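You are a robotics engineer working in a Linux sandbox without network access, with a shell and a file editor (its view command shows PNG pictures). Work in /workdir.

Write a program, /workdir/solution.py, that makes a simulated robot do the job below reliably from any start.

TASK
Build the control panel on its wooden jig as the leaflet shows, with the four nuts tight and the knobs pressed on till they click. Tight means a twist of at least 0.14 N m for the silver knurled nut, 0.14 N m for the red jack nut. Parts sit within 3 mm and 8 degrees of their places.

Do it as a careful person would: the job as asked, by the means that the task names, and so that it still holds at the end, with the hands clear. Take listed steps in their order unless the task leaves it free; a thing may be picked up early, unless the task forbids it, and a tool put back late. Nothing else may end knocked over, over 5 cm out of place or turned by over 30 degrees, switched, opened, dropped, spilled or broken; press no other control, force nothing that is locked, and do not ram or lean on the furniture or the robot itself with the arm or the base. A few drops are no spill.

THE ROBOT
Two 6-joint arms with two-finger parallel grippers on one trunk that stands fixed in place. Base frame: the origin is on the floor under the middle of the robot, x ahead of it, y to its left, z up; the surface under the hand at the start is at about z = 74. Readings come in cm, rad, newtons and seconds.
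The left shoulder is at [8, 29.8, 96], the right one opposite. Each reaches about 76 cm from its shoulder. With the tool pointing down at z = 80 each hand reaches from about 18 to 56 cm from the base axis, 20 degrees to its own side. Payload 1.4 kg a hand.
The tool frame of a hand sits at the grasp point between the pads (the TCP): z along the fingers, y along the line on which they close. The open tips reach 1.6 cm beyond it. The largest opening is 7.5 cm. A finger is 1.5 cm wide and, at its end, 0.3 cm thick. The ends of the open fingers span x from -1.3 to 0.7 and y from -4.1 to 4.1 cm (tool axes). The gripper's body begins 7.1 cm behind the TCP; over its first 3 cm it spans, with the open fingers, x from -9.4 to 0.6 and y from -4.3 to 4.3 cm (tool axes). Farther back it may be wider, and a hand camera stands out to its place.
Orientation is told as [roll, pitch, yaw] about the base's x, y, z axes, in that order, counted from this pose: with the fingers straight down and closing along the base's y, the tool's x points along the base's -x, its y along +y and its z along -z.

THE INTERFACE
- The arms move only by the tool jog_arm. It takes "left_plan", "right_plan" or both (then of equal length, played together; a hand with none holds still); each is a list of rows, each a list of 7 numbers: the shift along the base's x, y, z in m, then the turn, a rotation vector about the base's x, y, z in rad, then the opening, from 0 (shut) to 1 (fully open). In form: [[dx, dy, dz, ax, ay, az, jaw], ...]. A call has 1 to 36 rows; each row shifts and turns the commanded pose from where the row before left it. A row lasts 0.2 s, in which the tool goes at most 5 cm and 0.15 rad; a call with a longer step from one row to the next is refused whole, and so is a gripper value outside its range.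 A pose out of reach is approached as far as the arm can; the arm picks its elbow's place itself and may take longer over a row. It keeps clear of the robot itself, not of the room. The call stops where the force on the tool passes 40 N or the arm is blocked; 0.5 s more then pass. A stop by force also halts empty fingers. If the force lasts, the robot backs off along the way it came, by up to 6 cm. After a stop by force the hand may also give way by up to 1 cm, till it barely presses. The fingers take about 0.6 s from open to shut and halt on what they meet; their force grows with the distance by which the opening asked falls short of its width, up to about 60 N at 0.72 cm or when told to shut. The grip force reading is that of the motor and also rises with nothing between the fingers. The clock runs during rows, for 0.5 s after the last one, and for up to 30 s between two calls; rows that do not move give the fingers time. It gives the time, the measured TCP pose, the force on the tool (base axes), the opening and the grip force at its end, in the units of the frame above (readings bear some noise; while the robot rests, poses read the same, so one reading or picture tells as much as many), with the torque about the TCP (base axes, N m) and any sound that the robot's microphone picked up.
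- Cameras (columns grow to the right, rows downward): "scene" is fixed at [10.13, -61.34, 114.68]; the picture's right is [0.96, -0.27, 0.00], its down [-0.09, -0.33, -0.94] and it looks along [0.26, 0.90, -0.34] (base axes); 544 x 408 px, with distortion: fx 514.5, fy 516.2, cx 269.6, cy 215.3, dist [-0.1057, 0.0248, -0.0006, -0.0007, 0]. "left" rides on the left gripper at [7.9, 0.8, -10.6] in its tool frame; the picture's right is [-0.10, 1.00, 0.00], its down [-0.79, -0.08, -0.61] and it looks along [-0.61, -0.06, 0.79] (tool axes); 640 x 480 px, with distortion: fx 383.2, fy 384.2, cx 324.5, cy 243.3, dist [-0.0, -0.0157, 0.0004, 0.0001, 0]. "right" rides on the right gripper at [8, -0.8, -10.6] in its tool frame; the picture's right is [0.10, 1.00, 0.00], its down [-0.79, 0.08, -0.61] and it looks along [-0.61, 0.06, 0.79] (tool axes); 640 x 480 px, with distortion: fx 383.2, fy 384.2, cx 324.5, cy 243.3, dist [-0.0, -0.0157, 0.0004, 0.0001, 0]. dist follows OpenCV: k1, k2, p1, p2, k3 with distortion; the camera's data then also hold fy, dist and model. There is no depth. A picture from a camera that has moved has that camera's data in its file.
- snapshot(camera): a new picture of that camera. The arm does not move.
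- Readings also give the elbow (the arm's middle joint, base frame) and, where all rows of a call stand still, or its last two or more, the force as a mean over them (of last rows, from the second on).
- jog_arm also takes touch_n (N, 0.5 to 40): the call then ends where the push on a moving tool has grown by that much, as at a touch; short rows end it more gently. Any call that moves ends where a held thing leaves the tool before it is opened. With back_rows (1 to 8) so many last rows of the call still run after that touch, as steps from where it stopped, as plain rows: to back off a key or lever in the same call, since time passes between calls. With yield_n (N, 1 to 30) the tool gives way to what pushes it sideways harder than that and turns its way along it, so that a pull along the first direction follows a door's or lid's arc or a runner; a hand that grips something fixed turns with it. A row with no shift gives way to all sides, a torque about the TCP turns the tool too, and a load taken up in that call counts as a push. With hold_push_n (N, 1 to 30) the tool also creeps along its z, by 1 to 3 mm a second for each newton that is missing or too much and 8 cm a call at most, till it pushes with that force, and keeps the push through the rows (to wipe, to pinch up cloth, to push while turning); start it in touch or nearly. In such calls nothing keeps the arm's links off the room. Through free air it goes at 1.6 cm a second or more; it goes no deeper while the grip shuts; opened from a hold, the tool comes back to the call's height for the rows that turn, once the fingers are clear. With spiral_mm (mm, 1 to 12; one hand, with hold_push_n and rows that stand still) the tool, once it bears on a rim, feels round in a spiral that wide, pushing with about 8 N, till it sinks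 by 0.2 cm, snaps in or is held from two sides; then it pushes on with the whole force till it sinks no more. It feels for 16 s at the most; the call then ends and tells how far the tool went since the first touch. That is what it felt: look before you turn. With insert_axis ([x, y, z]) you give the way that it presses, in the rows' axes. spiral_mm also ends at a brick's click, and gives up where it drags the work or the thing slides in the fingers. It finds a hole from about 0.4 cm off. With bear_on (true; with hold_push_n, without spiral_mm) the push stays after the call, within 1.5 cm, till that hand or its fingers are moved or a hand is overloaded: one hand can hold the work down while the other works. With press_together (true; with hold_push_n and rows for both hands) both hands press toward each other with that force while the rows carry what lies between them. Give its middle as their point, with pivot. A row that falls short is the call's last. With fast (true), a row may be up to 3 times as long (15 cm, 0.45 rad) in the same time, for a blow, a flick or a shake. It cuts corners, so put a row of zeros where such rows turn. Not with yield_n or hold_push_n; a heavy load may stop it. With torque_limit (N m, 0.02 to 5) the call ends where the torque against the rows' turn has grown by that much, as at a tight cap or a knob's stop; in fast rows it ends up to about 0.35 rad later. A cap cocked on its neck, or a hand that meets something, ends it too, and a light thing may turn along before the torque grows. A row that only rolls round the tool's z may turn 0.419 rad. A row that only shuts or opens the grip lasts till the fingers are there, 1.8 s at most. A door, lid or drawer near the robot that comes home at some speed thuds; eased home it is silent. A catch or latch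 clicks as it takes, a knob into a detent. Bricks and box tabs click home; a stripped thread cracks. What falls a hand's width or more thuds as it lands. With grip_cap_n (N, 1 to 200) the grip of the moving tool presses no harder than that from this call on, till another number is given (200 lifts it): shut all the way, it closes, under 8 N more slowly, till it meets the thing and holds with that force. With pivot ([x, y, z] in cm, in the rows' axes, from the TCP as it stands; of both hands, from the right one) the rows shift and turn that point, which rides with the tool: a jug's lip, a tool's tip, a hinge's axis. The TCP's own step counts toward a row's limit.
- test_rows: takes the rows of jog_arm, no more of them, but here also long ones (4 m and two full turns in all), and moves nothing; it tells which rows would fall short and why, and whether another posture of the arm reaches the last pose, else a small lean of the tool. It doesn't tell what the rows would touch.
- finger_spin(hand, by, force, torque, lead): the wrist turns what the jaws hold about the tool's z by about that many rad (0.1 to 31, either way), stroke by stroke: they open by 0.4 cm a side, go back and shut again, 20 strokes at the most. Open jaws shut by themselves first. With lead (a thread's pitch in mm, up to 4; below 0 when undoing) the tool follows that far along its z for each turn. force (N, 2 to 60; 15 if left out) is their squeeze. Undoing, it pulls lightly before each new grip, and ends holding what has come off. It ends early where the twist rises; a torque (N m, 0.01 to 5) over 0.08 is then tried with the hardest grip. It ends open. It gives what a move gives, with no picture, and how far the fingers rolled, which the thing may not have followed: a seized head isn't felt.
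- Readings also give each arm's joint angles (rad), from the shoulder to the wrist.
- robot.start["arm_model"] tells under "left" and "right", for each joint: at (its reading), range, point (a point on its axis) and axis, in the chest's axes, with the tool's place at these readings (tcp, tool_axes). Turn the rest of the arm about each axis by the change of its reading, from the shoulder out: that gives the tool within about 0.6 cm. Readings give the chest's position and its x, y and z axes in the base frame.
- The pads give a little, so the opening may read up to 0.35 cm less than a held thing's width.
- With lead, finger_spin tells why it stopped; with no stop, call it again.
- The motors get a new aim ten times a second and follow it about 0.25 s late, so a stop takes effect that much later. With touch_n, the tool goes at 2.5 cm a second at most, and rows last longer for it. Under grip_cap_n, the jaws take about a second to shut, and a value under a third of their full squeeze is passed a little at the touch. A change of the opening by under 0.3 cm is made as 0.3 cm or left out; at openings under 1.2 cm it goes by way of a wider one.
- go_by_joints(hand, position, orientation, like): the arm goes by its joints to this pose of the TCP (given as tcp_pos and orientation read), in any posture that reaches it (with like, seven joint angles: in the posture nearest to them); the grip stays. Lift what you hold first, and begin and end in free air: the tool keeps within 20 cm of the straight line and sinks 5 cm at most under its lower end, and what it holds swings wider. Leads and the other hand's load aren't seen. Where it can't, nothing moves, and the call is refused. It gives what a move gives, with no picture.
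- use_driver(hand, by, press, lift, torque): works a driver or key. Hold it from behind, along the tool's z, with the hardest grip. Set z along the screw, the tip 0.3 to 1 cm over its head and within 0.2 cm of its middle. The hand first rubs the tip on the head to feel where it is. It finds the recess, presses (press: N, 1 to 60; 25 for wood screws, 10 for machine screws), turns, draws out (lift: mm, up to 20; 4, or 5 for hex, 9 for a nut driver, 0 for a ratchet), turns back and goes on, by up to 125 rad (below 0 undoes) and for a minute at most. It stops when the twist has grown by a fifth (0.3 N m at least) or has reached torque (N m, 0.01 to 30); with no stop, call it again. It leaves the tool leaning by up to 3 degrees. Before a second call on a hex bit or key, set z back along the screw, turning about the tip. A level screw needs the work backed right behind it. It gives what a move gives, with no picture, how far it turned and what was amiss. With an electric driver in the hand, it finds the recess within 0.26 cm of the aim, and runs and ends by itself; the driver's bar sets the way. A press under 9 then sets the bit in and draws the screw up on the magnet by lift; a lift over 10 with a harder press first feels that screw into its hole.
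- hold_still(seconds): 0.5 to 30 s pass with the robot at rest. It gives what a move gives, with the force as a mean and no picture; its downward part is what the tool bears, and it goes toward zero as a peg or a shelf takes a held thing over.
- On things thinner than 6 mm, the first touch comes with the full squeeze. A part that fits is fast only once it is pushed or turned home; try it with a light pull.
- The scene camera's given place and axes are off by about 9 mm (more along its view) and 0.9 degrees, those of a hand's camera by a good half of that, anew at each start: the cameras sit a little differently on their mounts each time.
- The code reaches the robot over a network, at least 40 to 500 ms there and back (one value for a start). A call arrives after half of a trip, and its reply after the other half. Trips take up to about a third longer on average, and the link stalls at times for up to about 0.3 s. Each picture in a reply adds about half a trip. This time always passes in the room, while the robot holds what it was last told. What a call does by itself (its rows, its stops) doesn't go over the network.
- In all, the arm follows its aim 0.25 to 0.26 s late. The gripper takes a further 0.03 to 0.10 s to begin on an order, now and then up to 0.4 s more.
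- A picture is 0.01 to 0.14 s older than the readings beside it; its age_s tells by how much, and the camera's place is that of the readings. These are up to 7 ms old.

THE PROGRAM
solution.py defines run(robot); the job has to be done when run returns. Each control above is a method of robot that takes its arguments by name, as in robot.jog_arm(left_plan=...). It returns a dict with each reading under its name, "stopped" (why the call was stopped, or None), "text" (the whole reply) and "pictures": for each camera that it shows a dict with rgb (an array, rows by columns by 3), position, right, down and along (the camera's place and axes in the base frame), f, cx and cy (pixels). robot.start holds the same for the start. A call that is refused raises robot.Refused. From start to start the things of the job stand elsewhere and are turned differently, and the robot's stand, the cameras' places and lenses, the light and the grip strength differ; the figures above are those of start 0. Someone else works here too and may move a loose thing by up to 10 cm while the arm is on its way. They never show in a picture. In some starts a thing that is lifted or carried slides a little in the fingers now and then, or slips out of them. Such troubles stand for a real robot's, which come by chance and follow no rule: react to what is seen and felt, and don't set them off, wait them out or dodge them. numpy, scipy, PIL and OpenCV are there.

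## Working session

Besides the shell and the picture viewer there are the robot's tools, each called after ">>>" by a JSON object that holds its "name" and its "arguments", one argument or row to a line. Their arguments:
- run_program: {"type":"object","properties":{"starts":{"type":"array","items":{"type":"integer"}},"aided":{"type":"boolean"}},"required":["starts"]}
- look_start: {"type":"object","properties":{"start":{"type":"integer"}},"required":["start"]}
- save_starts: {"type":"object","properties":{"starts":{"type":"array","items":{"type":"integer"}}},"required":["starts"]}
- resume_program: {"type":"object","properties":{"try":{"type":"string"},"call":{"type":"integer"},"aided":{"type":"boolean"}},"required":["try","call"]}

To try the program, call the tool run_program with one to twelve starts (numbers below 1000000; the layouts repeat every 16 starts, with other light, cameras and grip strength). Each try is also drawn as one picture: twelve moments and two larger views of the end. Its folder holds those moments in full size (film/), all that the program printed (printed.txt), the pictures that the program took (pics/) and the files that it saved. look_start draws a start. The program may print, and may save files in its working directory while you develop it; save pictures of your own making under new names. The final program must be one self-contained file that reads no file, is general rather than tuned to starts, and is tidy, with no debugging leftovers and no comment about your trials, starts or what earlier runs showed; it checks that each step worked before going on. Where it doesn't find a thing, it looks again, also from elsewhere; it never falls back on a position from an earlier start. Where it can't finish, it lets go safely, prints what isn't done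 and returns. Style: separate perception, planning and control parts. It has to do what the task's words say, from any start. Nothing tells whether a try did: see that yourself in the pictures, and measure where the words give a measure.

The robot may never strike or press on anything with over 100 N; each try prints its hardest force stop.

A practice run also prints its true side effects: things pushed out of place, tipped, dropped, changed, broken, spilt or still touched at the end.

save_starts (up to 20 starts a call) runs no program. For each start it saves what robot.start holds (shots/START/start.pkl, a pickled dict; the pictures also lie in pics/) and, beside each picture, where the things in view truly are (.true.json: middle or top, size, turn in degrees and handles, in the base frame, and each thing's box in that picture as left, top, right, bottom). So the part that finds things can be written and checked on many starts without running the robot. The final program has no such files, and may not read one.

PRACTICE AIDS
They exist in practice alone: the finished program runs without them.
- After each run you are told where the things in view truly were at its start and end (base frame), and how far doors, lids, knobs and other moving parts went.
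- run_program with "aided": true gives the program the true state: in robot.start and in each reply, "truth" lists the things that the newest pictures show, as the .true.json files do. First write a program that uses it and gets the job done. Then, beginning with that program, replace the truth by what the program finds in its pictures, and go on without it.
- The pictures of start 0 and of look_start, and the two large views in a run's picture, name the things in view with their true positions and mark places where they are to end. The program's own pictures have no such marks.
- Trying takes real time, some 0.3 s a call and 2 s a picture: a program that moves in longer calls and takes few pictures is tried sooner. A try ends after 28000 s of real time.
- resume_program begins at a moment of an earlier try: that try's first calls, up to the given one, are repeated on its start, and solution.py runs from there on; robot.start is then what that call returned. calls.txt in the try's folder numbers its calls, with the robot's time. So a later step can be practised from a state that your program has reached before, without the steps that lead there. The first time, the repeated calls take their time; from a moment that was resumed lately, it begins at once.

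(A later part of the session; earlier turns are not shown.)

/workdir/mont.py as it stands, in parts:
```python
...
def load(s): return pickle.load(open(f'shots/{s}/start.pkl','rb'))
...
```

View /workdir/v/m_scene0.png

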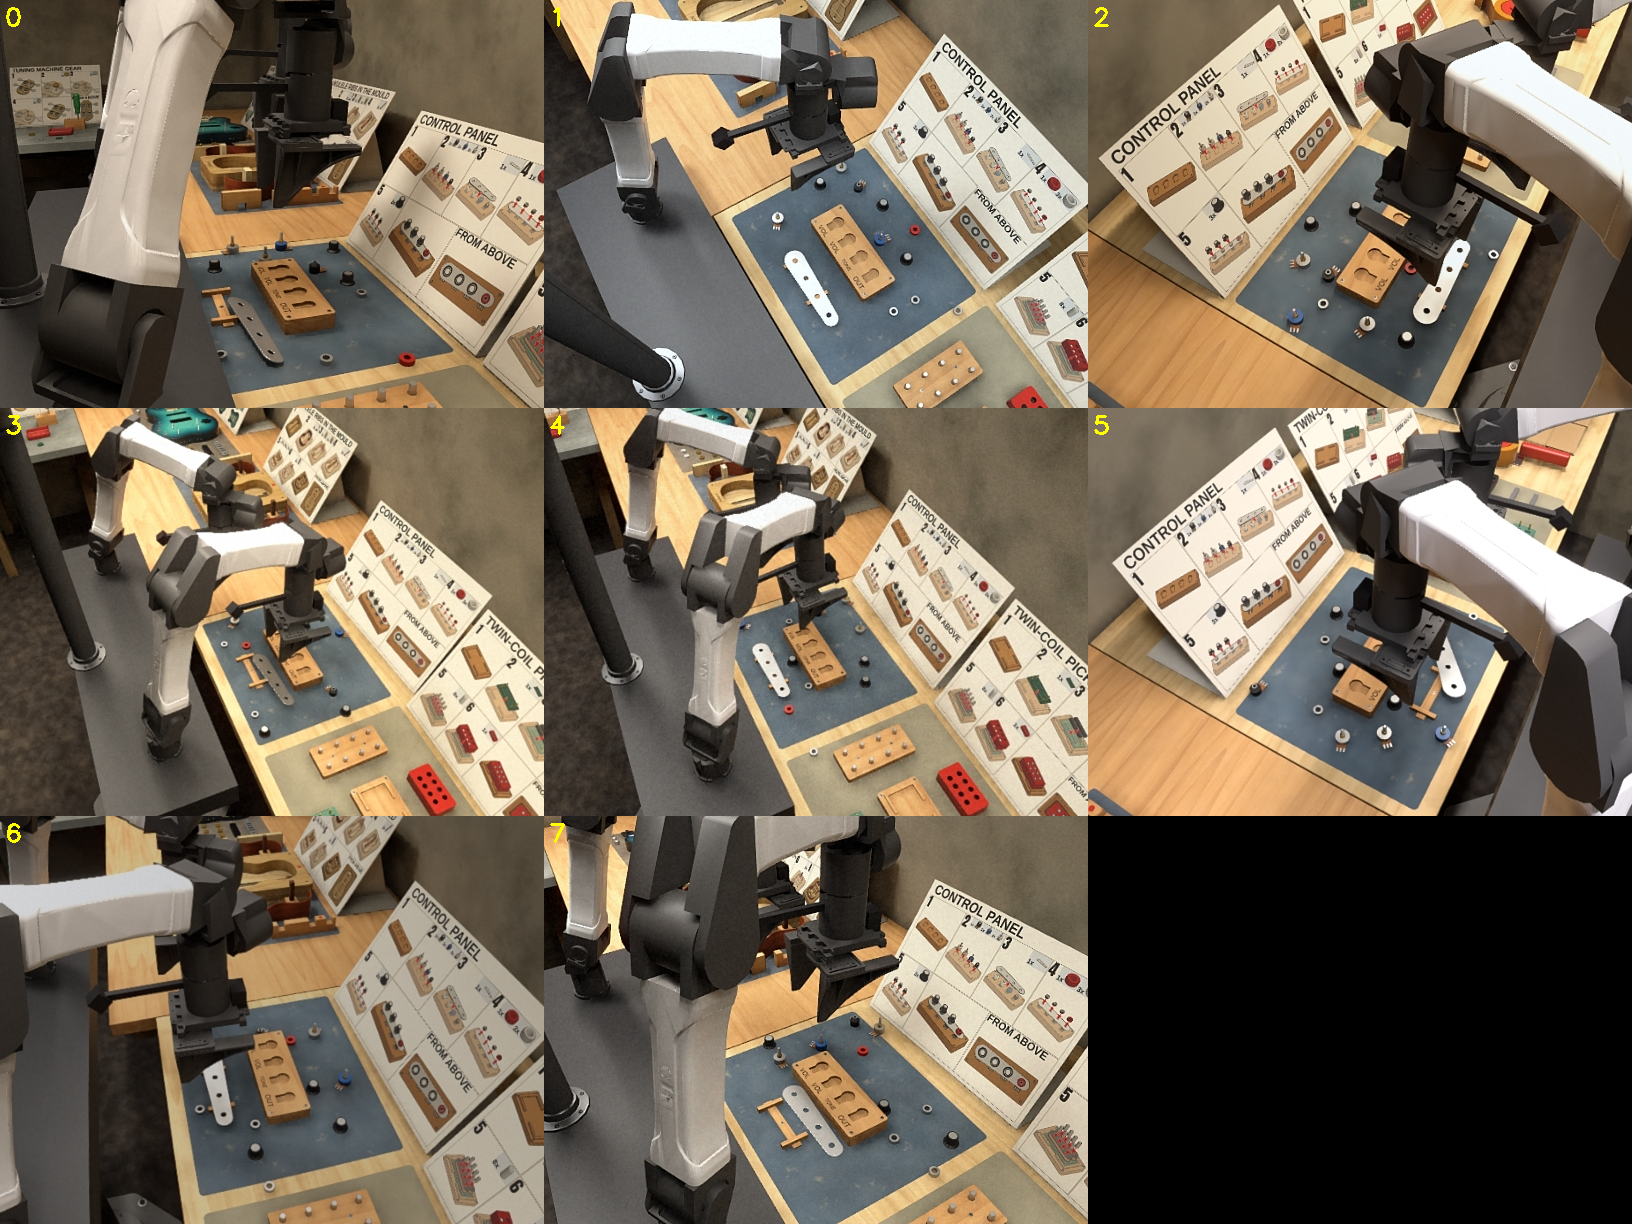

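View /workdir/v/m_right0.png

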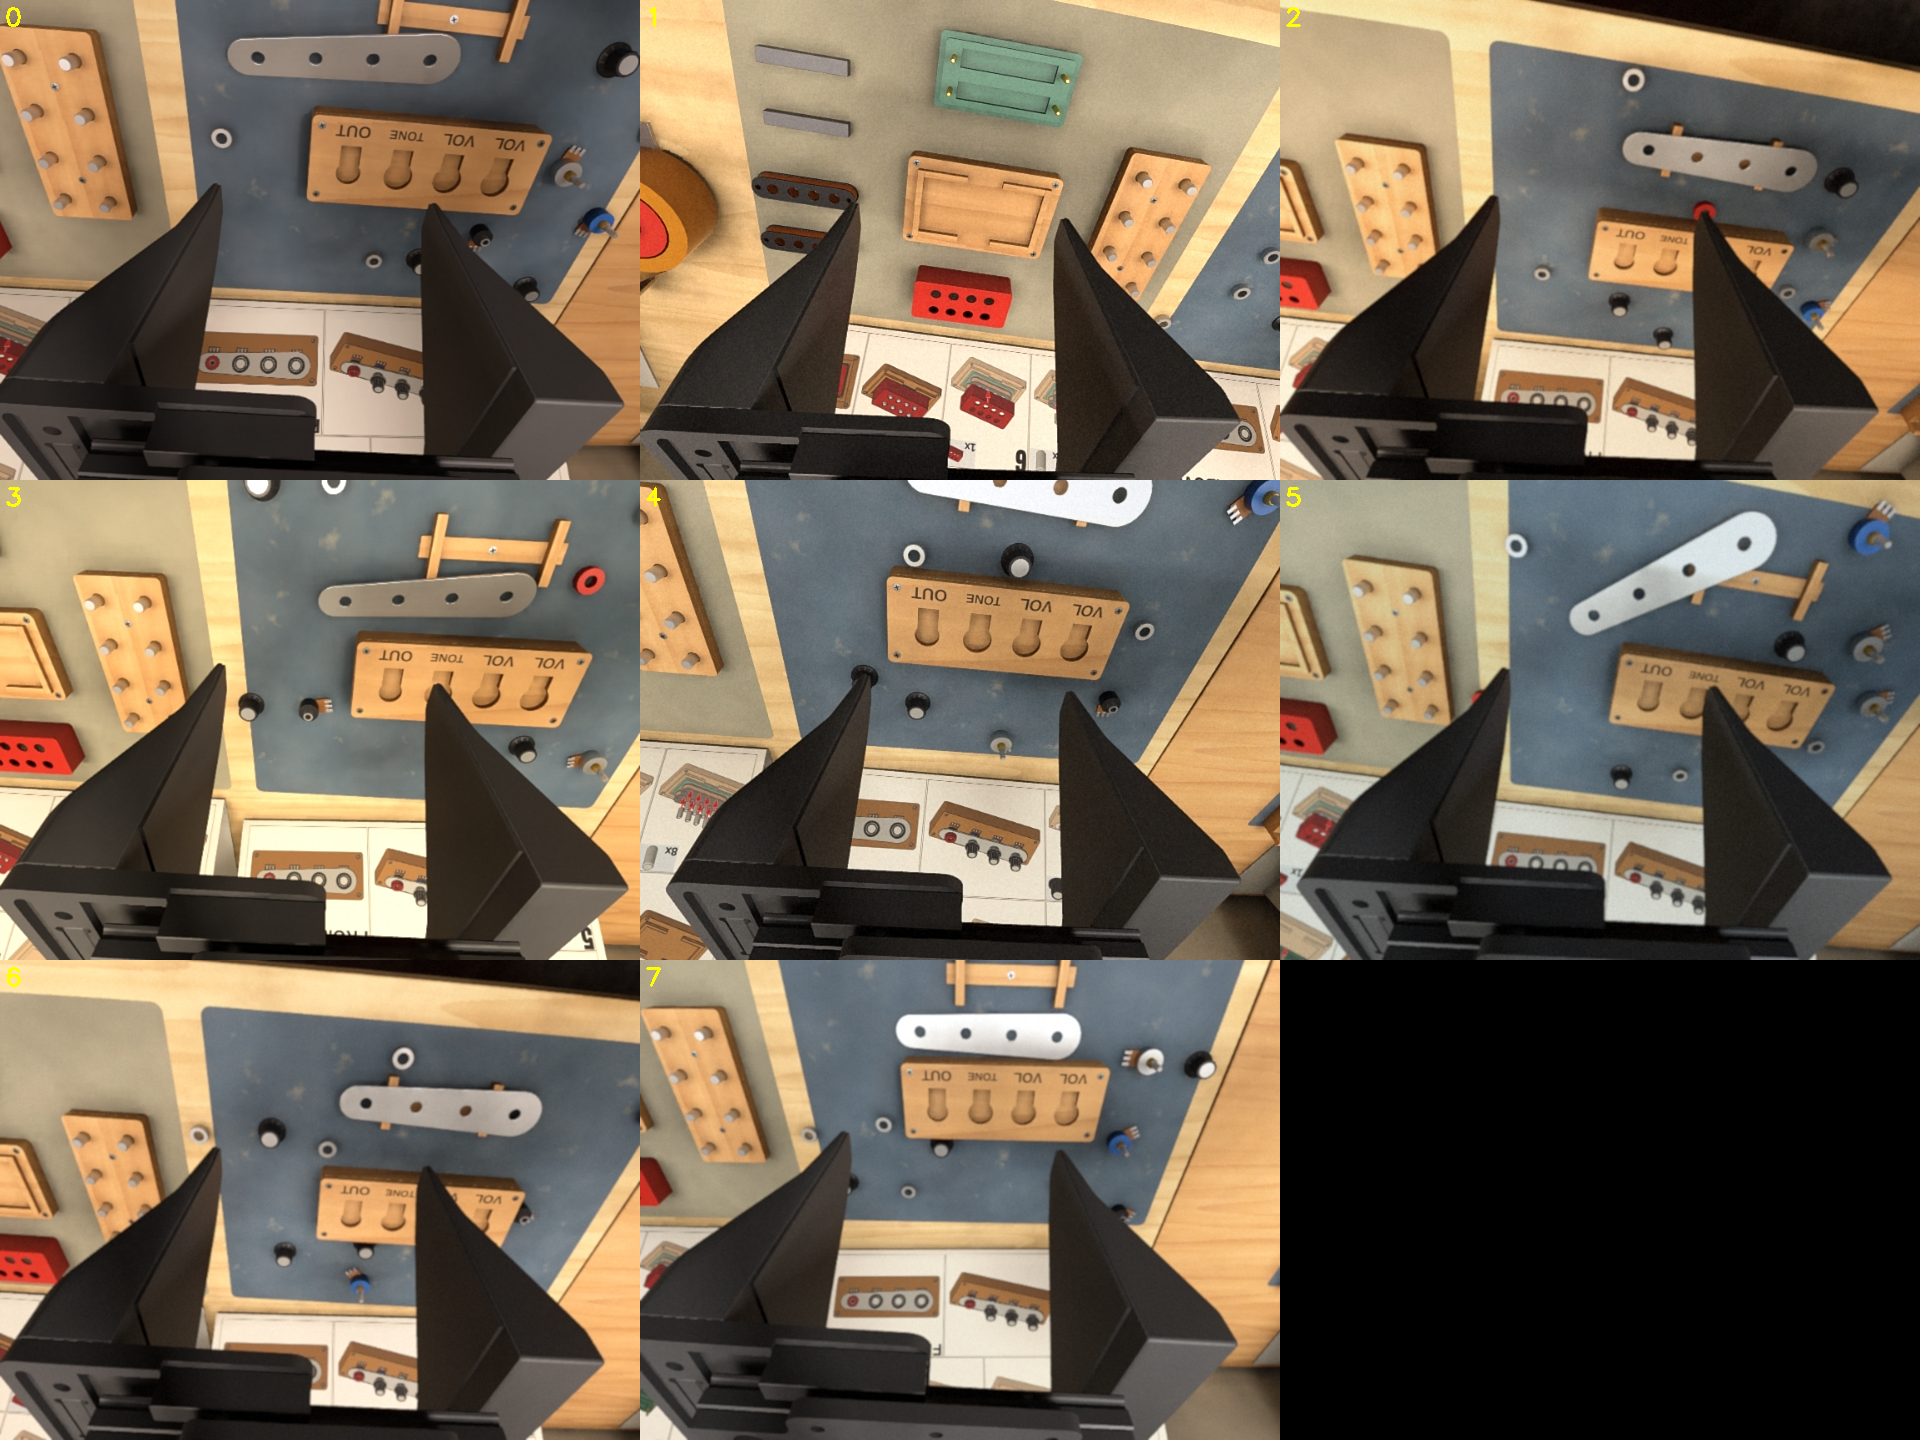

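View /workdir/v/m_left0.png

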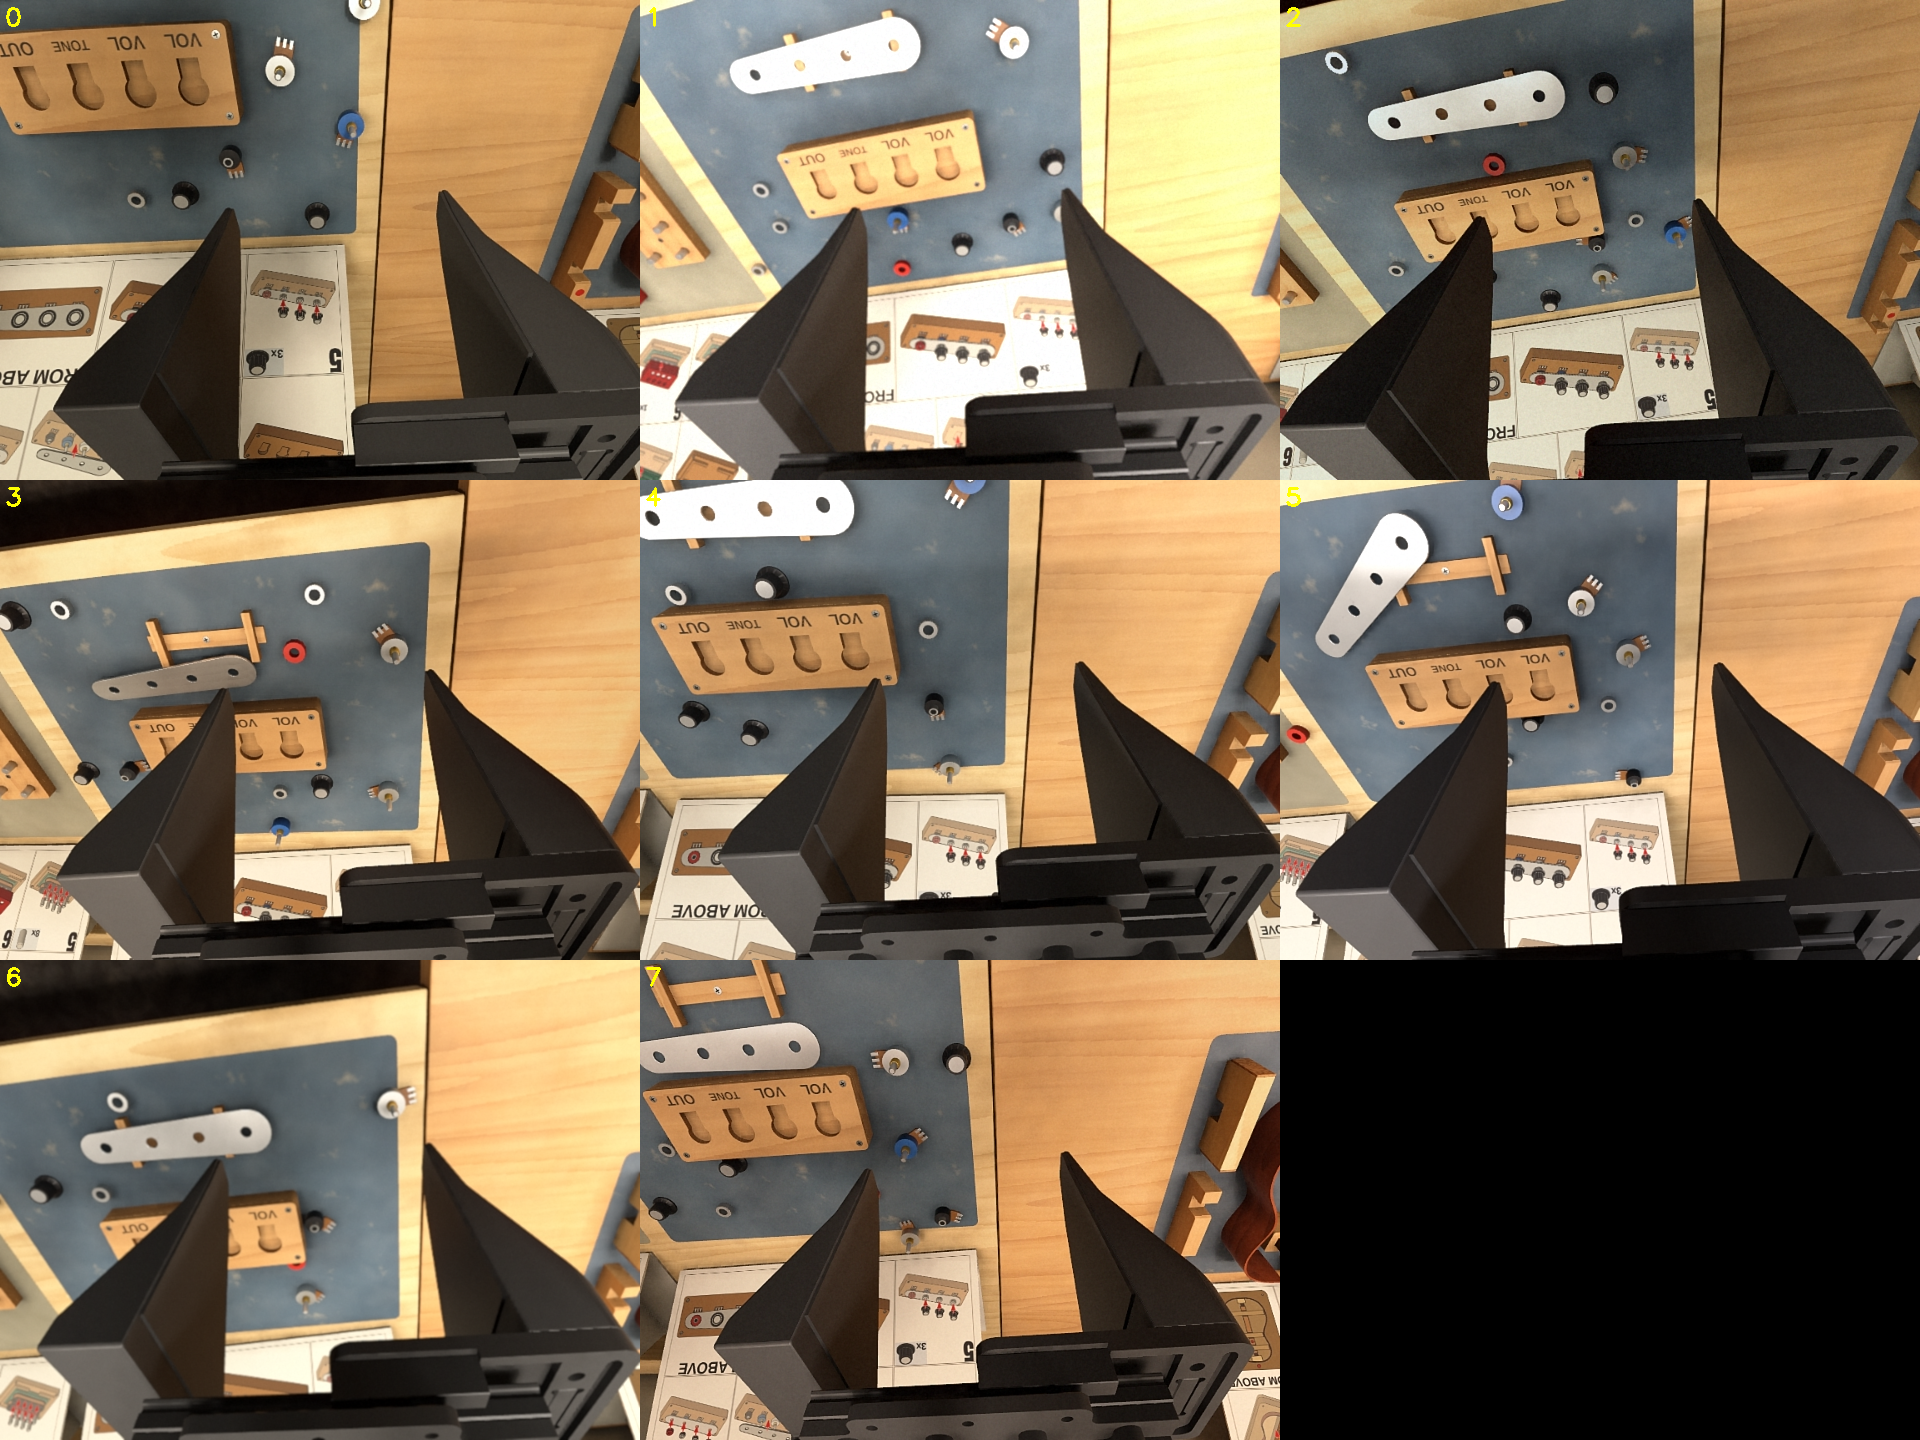

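View /workdir/v/m_scene1.png

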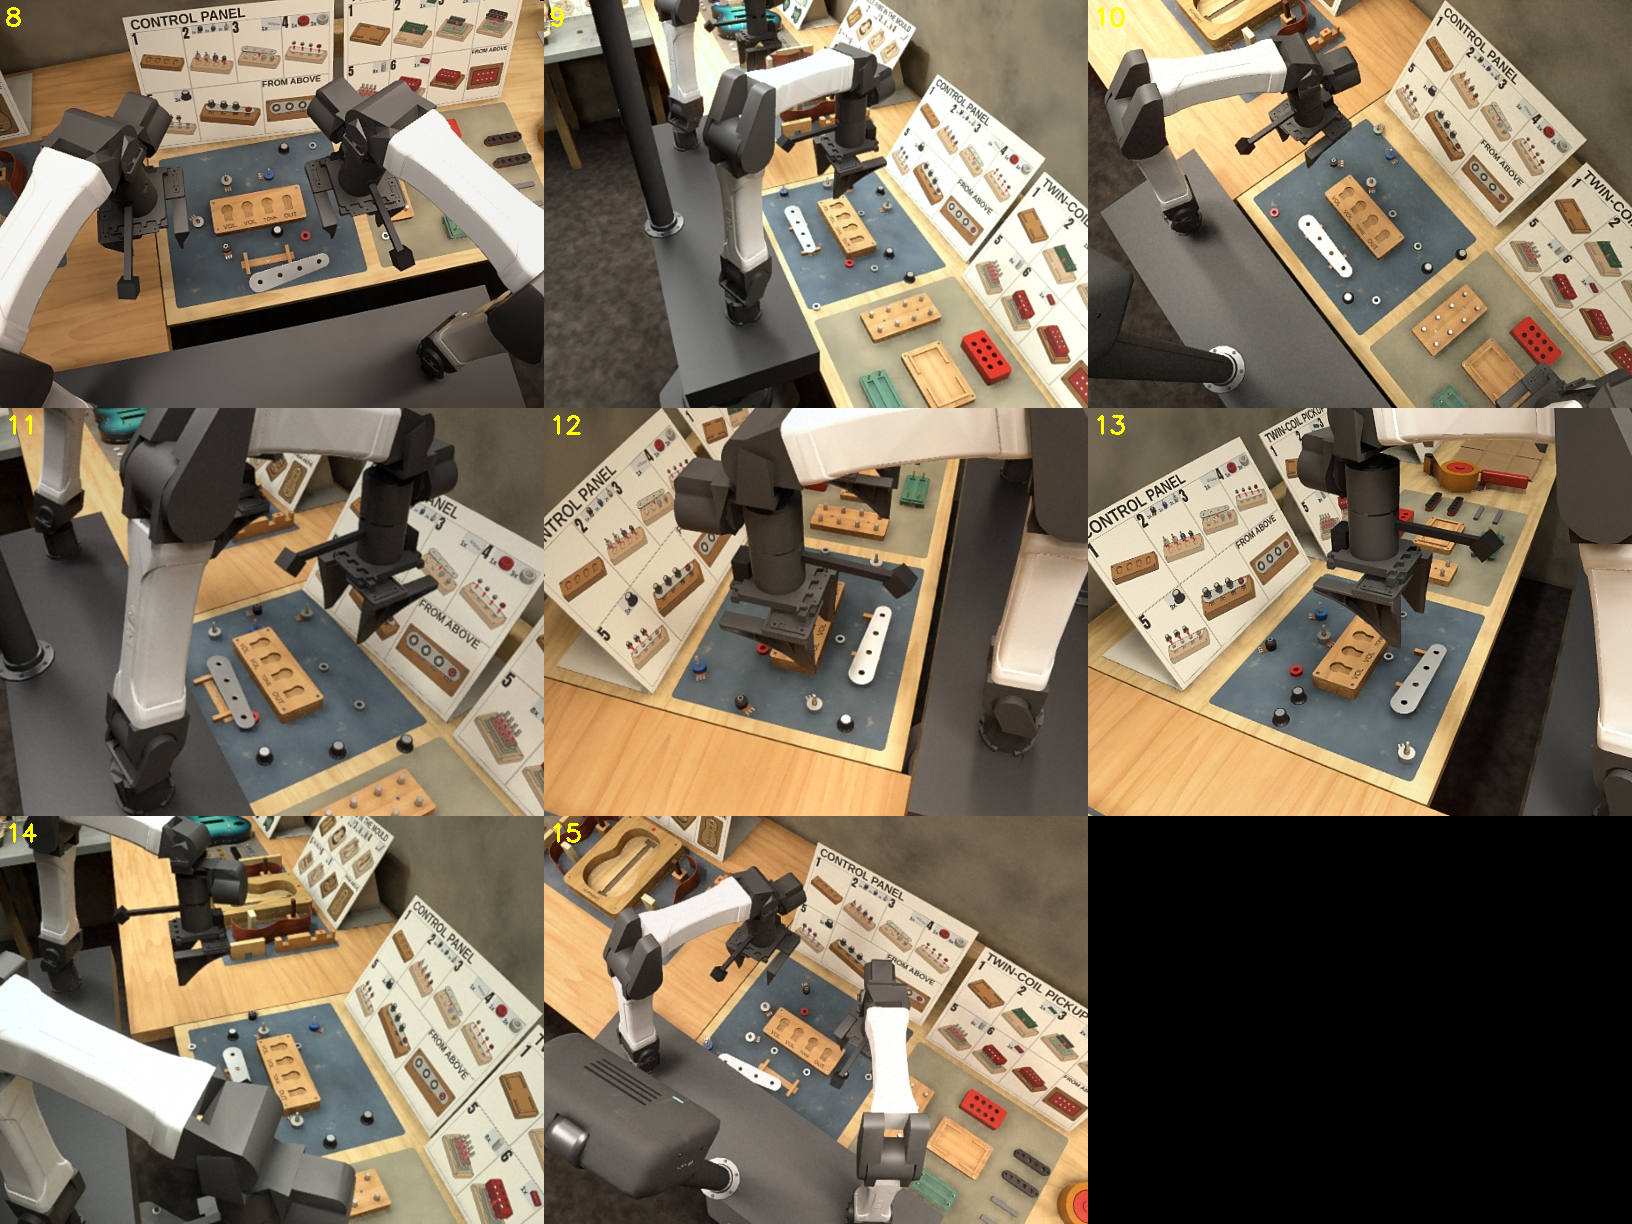

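View /workdir/v/m_right1.png

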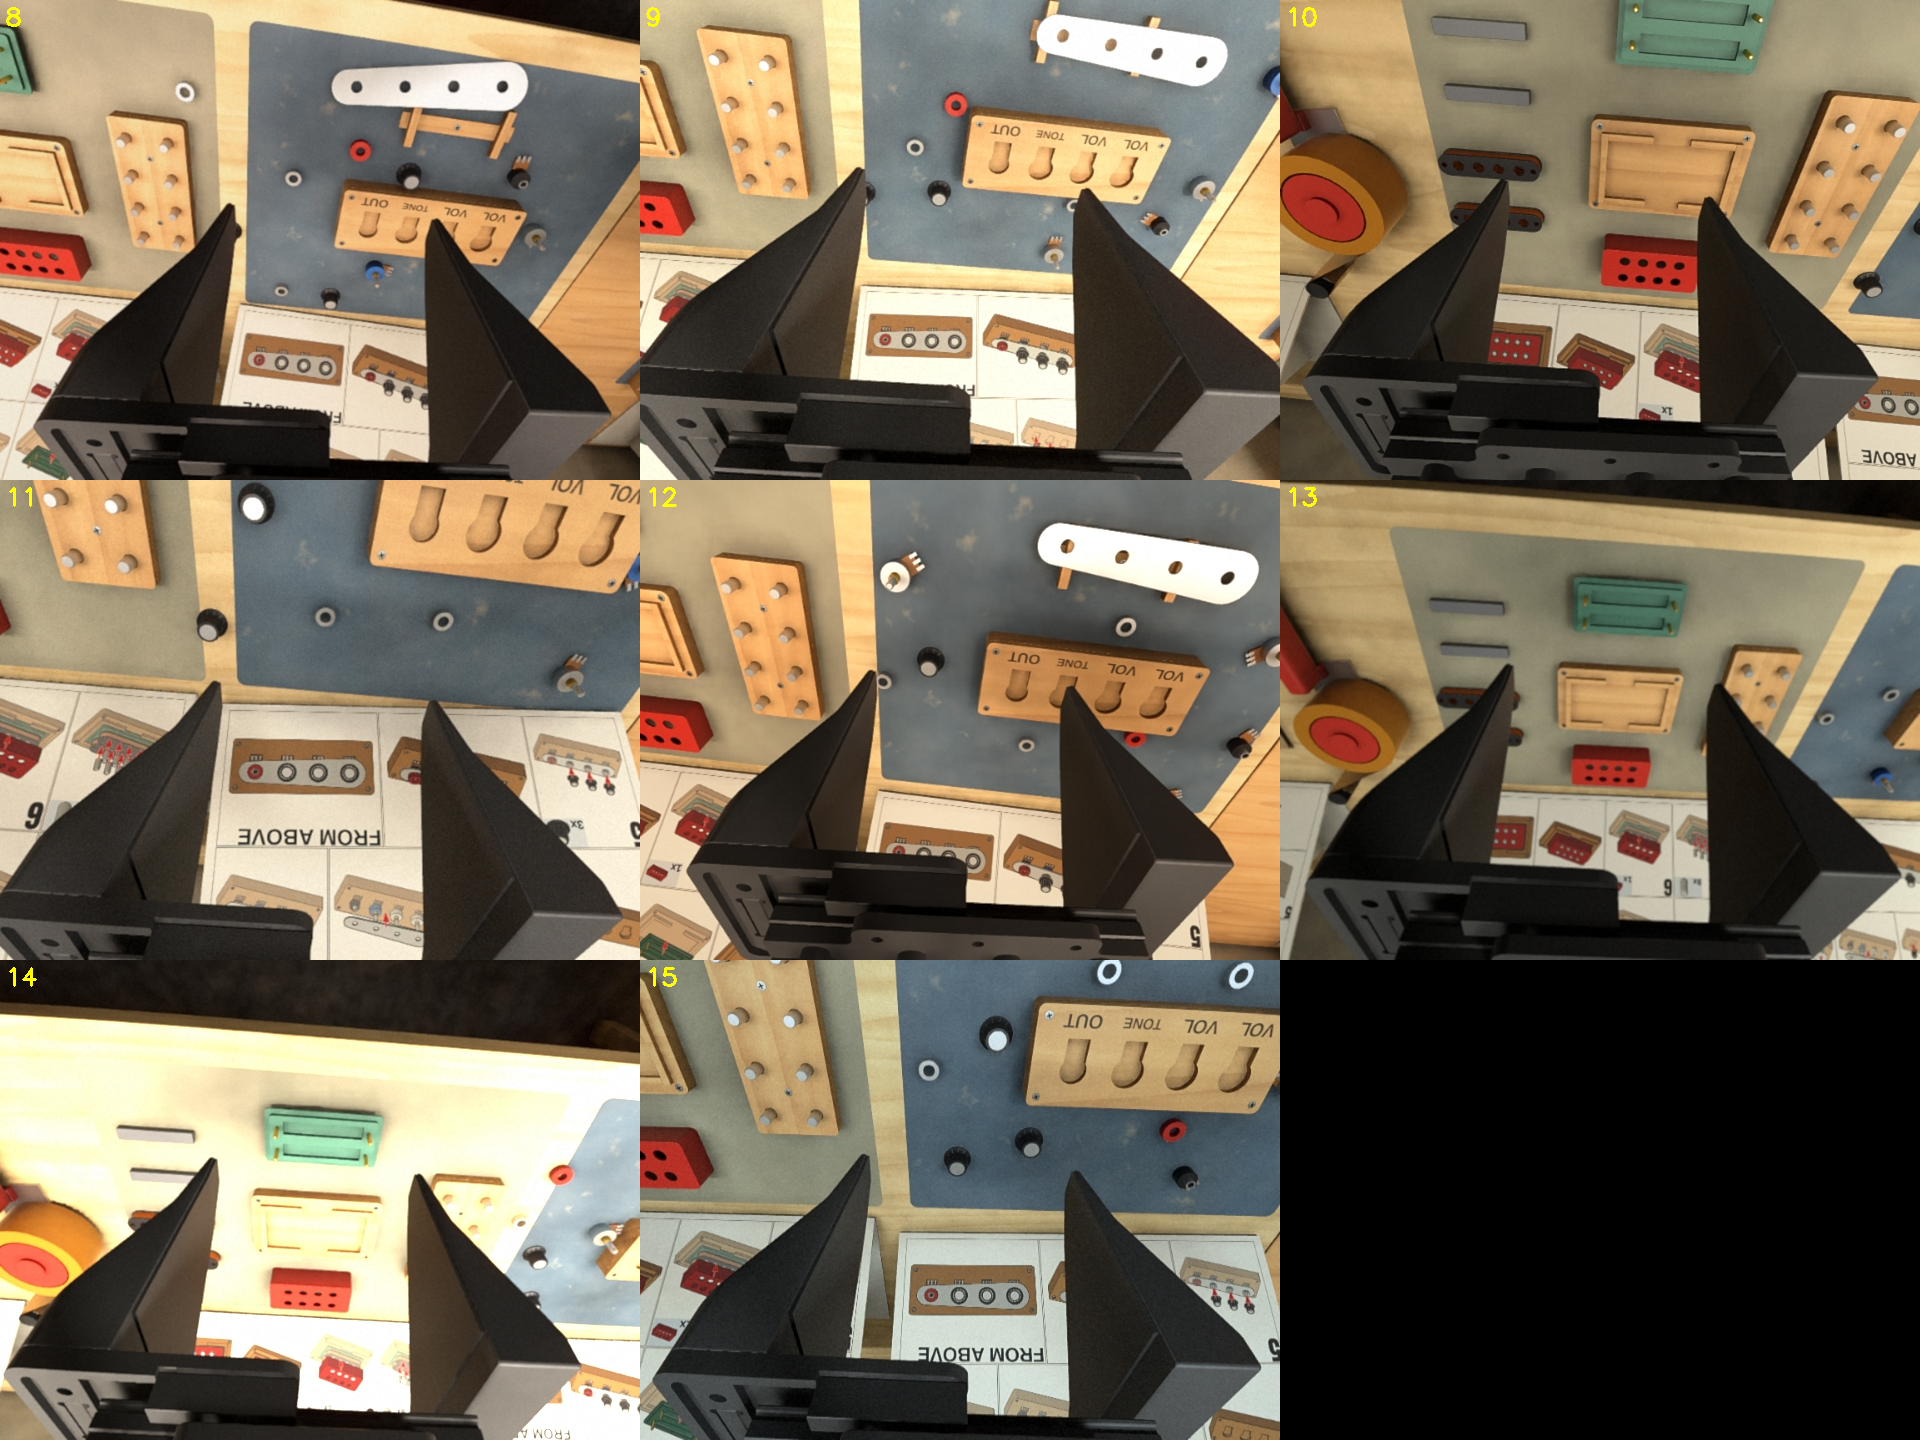

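```bash
cd /workdir; cat > tr.py <<'E'
import json,pickle,numpy as np
for s in range(16):
    d=pickle.load(open(f'shots/{s}/start.pkl','rb'))
    print('==',s,d['left_tcp_pos'],d['right_tcp_pos'],d['chest position'],d['left_orientation'],d['right_orientation'],np.round(d['pictures']['scene']['position']), d['pictures']['left']['f'], d['pictures']['right']['f'])
    seen={}
    for c in ['scene','left','right']:
        for t in json.load(open(f'shots/{s}/pics/000_{c}.true.json'))['things']:
            if 'pole' in t['name']: continue
            seen[(t['name'],tuple(t['centre']))]=t
    out=[]
    for k,t in sorted(seen.items()):
        n=t['name']
        short={'large volume potentiometer':'V','blue tone potentiometer':'T','black jack socket':'J','tapered control panel':'P','silver knurled nut':'n','red jack nut':'r','black skirted knob':'k'}.get(n)
        if short: out.append(f"{short}{t['centre']}"+(f"y{t['yaw']:.0f}" if short in 'VTJP' else '')+(f" t{t['tilt']}" if t['tilt'] else '')+(f" z{t['foot_top_z']}" if short=='P' else ''))
    print(' '.join(out).replace(', ',','))
E
python3 tr.py
```

```text
== 0 [33.85, 27.19, 98.99] [27.27, 0.27, 96.31] [-0.01, -0.01, 96.01] [0.002, -0.009, -0.002] [0.005, 0.003, 0.004] [ 10. -61. 115.] 383.2 383.2
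J[41.3,18.3,75.0]y94 k[23.5,23.9,74.9] k[44.6,12.7,74.9] k[47.7,26.2,74.9] T[38.5,29.6,75.8]y72 V[27.7,30.6,75.8]y-83 V[32.5,23.9,75.8]y-105 r[42.7,-10.7,74.4] n[19.3,-3.0,74.4] n[32.4,-7.6,74.4] n[44.9,7.7,74.4] P[25.3,2.1,74.8]y-86 t24 z[73.8,75.9]
== 1 [29.69, 15.31, 101.23] [28.02, -43.06, 96.1] [-0.02, 0.0, 96.01] [-0.003, -0.001, 0.0] [-0.009, 0.002, -0.002] [  9. -26. 173.] 383.2 383.2
J[48.5,17.4,75.0]y115 k[41.2,22.4,74.9] k[47.2,-2.0,74.9] k[50.1,10.8,74.9] T[45.4,4.2,75.8]y82 V[28.6,19.2,75.8]y-40 V[47.6,23.7,75.8]y153 r[52.6,2.4,74.4] n[38.4,-9.8,74.4] n[43.5,-10.1,74.4] n[49.4,-16.4,74.4] P[27.1,2.8,75.1]y-91 z[75.0,75.2]
== 2 [29.76, 15.29, 99.75] [26.62, -6.4, 96.27] [-0.04, -0.0, 95.98] [0.0, -0.003, -0.002] [0.002, -0.002, 0.002] [ 22.  49. 152.] 383.2 383.2
J[49.1,13.2,75.0]y-8 k[32.6,17.3,74.9] k[52.3,-0.6,74.9] k[57.6,6.3,74.9] T[49.4,23.5,75.8]y-155 V[39.3,18.9,75.8]y161 V[54.8,14.0,75.8]y125 r[37.9,5.5,74.4] n[26.6,-4.0,74.4] n[47.2,18.7,74.4] n[48.7,-10.1,74.4] P[32.0,5.0,75.1]y-90 z[75.0,75.2]
== 3 [27.11, 3.65, 96.25] [32.95, -21.83, 96.29] [-0.0, -0.01, 96.0] [0.002, -0.003, -0.004] [0.005, -0.004, 0.002] [  5. -87. 175.] 383.2 383.2
J[47.4,-23.5,75.0]y-172 k[28.1,-27.9,74.9] k[47.7,-30.2,74.9] k[51.3,-1.2,74.9] T[58.9,-7.8,75.8]y53 V[33.6,7.1,75.8]y-55 V[52.7,6.1,75.8]y16 r[33.8,-1.7,74.4] n[27.8,-22.6,74.4] n[28.7,0.8,74.4] n[52.3,-6.4,74.4] P[35.9,-14.7,74.7]y-85 t18 z[73.8,75.5]
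== 4 [31.02, 12.23, 96.28] [31.78, -10.2, 96.31] [-0.0, 0.0, 96.02] [-0.005, 0.002, -0.002] [-0.005, 0.001, 0.003] [  2. -80. 170.] 383.2 383.2
J[46.3,8.0,75.0]y94 k[32.7,-4.6,74.9] k[45.6,-17.7,74.9] k[48.4,-12.2,74.9] T[26.1,12.2,75.8]y53 V[53.0,-2.3,75.8]y115 V[54.8,8.5,75.8]y37 r[26.3,-17.1,74.4] n[26.7,-29.3,74.4] n[33.0,-13.0,74.4] n[37.4,8.3,74.4] P[27.0,-5.0,75.1]y-90 z[75.0,75.2]
== 5 [30.59, 13.42, 99.7] [31.47, -11.42, 96.27] [-0.01, 0.0, 95.99] [-0.003, 0.0, 0.0] [0.0, -0.005, 0.003] [ 21.  47. 152.] 383.2 383.2
J[59.4,14.6,75.0]y-6 k[37.0,5.3,74.9] k[48.8,4.2,74.9] k[56.2,-7.1,74.9] T[26.7,7.1,75.8]y-108 V[35.4,12.0,75.8]y-135 V[41.3,16.1,75.8]y-159 r[47.8,-23.1,74.4] n[32.2,-19.7,74.4] n[47.8,13.1,74.4] n[54.7,-0.3,74.4] P[33.1,-7.6,74.9]y-53 t6 z[73.9,75.8]
== 6 [30.88, 12.83, 96.29] [31.81, -10.13, 96.3] [-0.0, -0.0, 95.99] [-0.009, -0.004, -0.002] [0.007, 0.0, 0.002] [ 32. -60. 146.] 383.2 383.2
J[48.4,12.0,75.0]y140 k[40.8,-14.9,74.9] k[54.3,-4.3,74.9] k[56.4,-13.5,74.9] T[60.1,-4.4,75.8]y-53 V[35.9,20.3,75.8]y-171 V[59.1,9.4,75.8]y139 r[53.5,8.6,74.4] n[33.1,-4.0,74.4] n[41.5,-21.7,74.4] n[42.0,-9.6,74.4] P[37.0,0.0,75.1]y-90 z[75.0,75.2]
== 7 [31.45, 11.08, 99.24] [30.18, -14.26, 102.49] [-0.01, -0.01, 95.97] [-0.006, 0.002, -0.003] [0.005, -0.002, 0.002] [  4. -61. 141.] 383.2 383.2
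J[53.2,6.9,75.0]y156 k[34.3,9.7,74.9] k[43.8,-16.3,74.9] k[49.3,-28.0,74.9] T[42.6,4.0,75.8]y-148 V[33.8,3.6,75.8]y-1 V[55.5,1.6,75.8]y-78 r[49.3,-2.0,74.4] n[41.4,-22.6,74.4] n[42.9,-31.1,74.4] n[50.3,-20.5,74.4] P[32.0,-11.7,74.1]y-91 z[74.0,74.2]
== 8 [30.8, 12.85, 100.97] [27.94, -18.33, 100.45] [0.01, 0.01, 96.0] [-0.003, 0.002, -0.002] [0.002, 0.0, 0.0] [  9.  -1. 166.] 383.2 383.2
J[35.6,3.1,75.0]y-85 k[37.8,-8.2,74.9] k[48.0,-27.3,74.9] k[57.3,-13.9,74.9] T[51.4,-8.5,75.8]y172 V[43.5,8.6,75.8]y128 V[51.1,0.6,75.8]y-91 r[35.6,-14.0,74.4] n[32.1,-31.2,74.4] n[39.7,-20.5,74.4] n[56.8,-20.6,74.4] P[28.5,-9.0,74.8]y-82 t22 z[73.8,75.8]
== 9 [27.28, 44.36, 99.23] [28.44, -17.43, 101.46] [0.01, 0.01, 96.0] [0.014, -0.002, 0.002] [0.001, 0.002, 0.003] [ -2. -91. 163.] 383.2 383.2
J[45.5,9.3,75.0]y-20 k[44.2,-17.2,74.9] k[45.2,-25.7,74.9] k[52.8,4.8,74.9] T[28.2,14.3,75.8]y147 V[40.4,12.7,75.8]y138 V[50.8,-2.0,75.8]y-89 r[34.1,-16.5,74.4] n[22.3,-25.6,74.4] n[38.9,-20.2,74.4] n[44.0,-1.5,74.4] P[27.2,-1.5,75.1]y-92 z[75.0,75.2]
== 10 [31.73, 23.45, 96.28] [29.77, -40.08, 95.92] [-0.02, 0.01, 96.0] [-0.005, 0.0, -0.001] [-0.007, 0.002, -0.003] [ 14. -18. 180.] 383.2 383.2
J[41.8,25.0,75.0]y50 k[23.8,-2.3,74.9] k[41.8,-8.2,74.9] k[50.0,-10.7,74.9] T[53.2,17.9,75.8]y-6 V[44.6,15.1,75.8]y-34 V[55.8,25.8,75.8]y110 r[22.6,24.0,74.4] n[28.2,-6.7,74.4] n[43.4,-3.0,74.4] n[43.9,6.5,74.4] P[27.0,10.0,75.1]y-90 z[75.0,75.2]
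== 11 [27.13, 3.86, 96.27] [36.79, -23.84, 96.27] [-0.0, 0.01, 96.02] [0.0, -0.003, -0.004] [0.003, 0.0, 0.002] [  5. -66. 139.] 383.2 383.2
J[37.2,7.7,75.0]y-98 k[24.0,-24.6,74.9] k[34.3,-28.6,74.9] k[44.1,-32.5,74.9] T[35.4,2.3,75.8]y124 V[27.7,5.2,75.8]y166 V[45.3,1.7,75.8]y-101 r[25.5,-16.9,74.4] n[41.5,-12.4,74.4] n[42.2,-22.6,74.4] P[24.6,-10.2,75.1]y-94 t9 z[74.6,75.6]
== 12 [30.68, 29.58, 96.24] [27.39, -0.78, 96.3] [-0.0, -0.01, 96.0] [0.002, 0.0, -0.002] [0.002, -0.004, 0.002] [ 20.  66. 142.] 383.2 383.2
J[43.1,28.9,75.0]y-117 k[27.1,27.7,74.9] k[37.9,-5.1,74.9] T[52.8,24.6,75.8]y-151 V[29.6,-7.9,75.8]y-144 V[32.9,25.6,75.8]y37 r[44.2,17.4,74.4] n[32.1,11.9,74.4] n[40.6,-9.8,74.4] n[46.8,6.1,74.4] P[26.5,11.6,75.1]y-93 z[75.0,75.2]
== 13 [35.25, 18.03, 96.27] [28.45, -42.59, 100.47] [-0.02, 0.01, 95.99] [0.0, -0.005, 0.0] [-0.01, -0.002, -0.004] [ 20.  66. 136.] 383.2 383.2
J[63.5,10.5,75.0]y139 k[52.5,18.5,74.9] k[52.7,23.5,74.9] T[59.7,-1.2,75.8]y114 V[33.1,21.5,75.8]y35 V[54.9,4.4,75.8]y-112 r[55.8,13.5,74.4] n[43.0,3.9,74.4] n[45.1,-8.2,74.4] n[49.2,-14.2,74.4] P[36.1,6.5,75.1]y-94 z[75.0,75.2]
== 14 [30.66, 13.43, 96.28] [26.51, -45.57, 96.24] [-0.02, -0.01, 96.01] [0.0, -0.003, -0.002] [-0.007, 0.002, -0.003] [ 26. -71. 154.] 383.2 383.2
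J[46.3,20.8,75.0]y140 k[40.1,15.2,74.9] k[50.9,-18.3,74.9] k[59.6,-15.3,74.9] T[59.0,12.2,75.8]y49 V[46.2,-12.0,75.8]y-165 V[46.5,13.7,75.8]y-71 r[38.9,-20.9,74.4] n[30.6,14.0,74.4] n[45.5,-22.4,74.4] n[52.9,7.5,74.4] P[38.7,1.9,75.1]y-89 z[75.0,75.2]
== 15 [34.73, 18.74, 96.27] [31.71, -10.49, 96.29] [-0.0, 0.0, 96.01] [-0.007, 0.0, -0.002] [0.005, 0.0, 0.002] [  3. -18. 200.] 383.2 383.2
J[45.4,13.2,75.0]y140 k[32.1,-7.7,74.9] k[41.7,-3.7,74.9] k[44.0,-10.5,74.9] T[18.9,24.6,75.8]y140 V[26.6,16.2,75.8]y27 V[34.8,18.0,75.8]y-22 r[39.9,9.7,74.4] n[27.1,9.8,74.4] n[27.3,0.0,74.4] n[35.0,-13.1,74.4] P[18.9,11.7,74.9]y-80 t7 z[73.9,75.9]
```

```bash
cd /workdir; python3 -c "
import pickle,cv2,numpy as np
a=pickle.load(open('shots/2/start.pkl','rb'))['pictures']['scene']['rgb']
src=np.float32([[12,158],[192,5],[272,140],[138,300]]);dst=np.float32([[0,0],[1200,0],[1200,800],[0,800]])
w=cv2.warpPerspective(a,cv2.getPerspectiveTransform(src,dst),(1200,800),flags=cv2.INTER_CUBIC)
cv2.imwrite('v/a.png',w[...,::-1])
"
```

```text
(no output)
```

View /workdir/v/a.png

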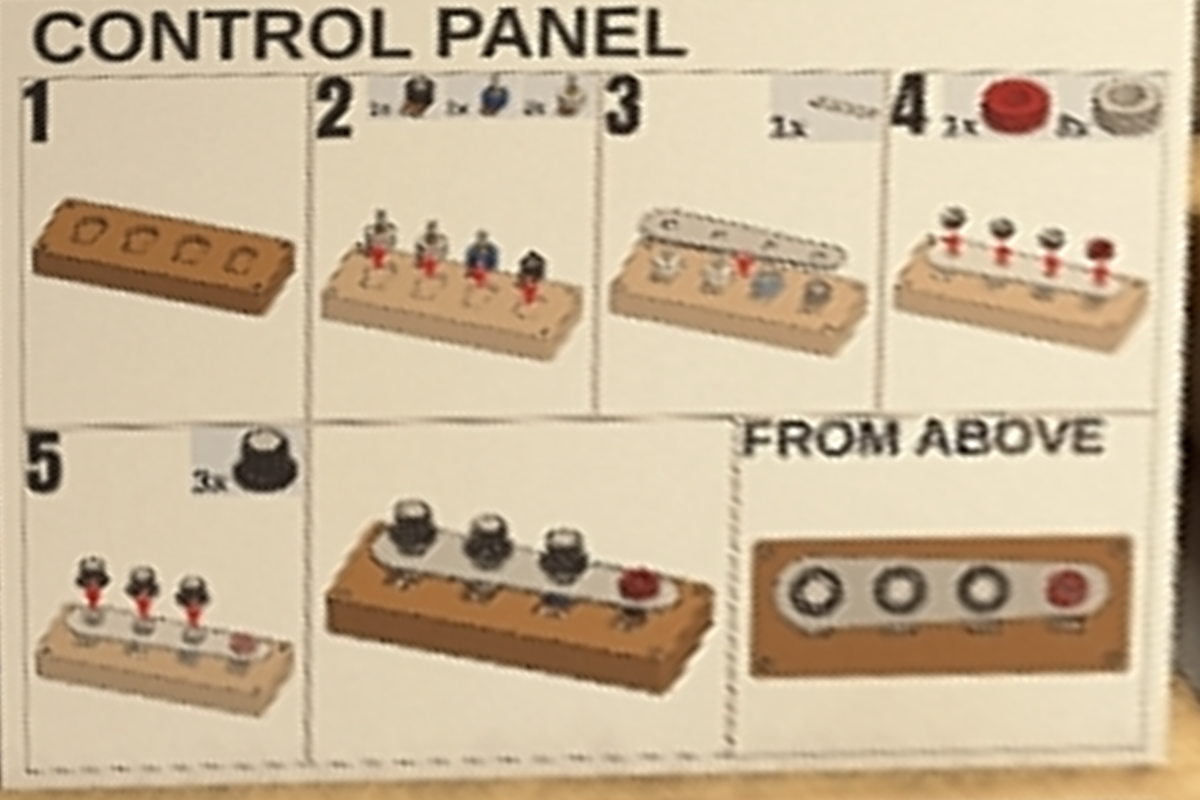

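>>> {"name": "look_start", "arguments": {
  "start": 1
}}

```text
time: 0.0
left_tcp_pos: [29.69, 15.31, 101.23]
left_orientation: [-0.003, -0.001, 0.0]
left_contact_force: [-0.7, 0.9, -0.3]
left_wrist_torque: [-0.01, -0.01, -0.05]
left_opening: 7.49
left_finger_force: 0.2
left_joint angles: [0.48, 0.176, 0.0, 1.504, 1.457, 1.567, 0.48]
left_elbow: [11.92, 26.89, 122.0]
right_tcp_pos: [28.02, -43.06, 96.1]
right_orientation: [-0.009, 0.002, -0.002]
right_contact_force: [0.2, 0.3, 0.6]
right_wrist_torque: [0.0, 0.02, -0.04]
right_opening: 7.49
right_finger_force: 0.0
right_joint angles: [-0.456, 0.087, 0.0, 1.81, 1.243, 1.58, -0.454]
right_elbow: [9.89, -31.9, 122.31]
chest position: [-0.02, 0.0, 96.01]
chest axes: [[1.0, 0.0004, 0.0], [-0.0004, 1.0, 0.0], [0.0, 0.0, 1.0]]
pictures: runs/002_start1/pics/000_scene.png, runs/002_start1/pics/000_right.png, runs/002_start1/pics/000_left.png
```

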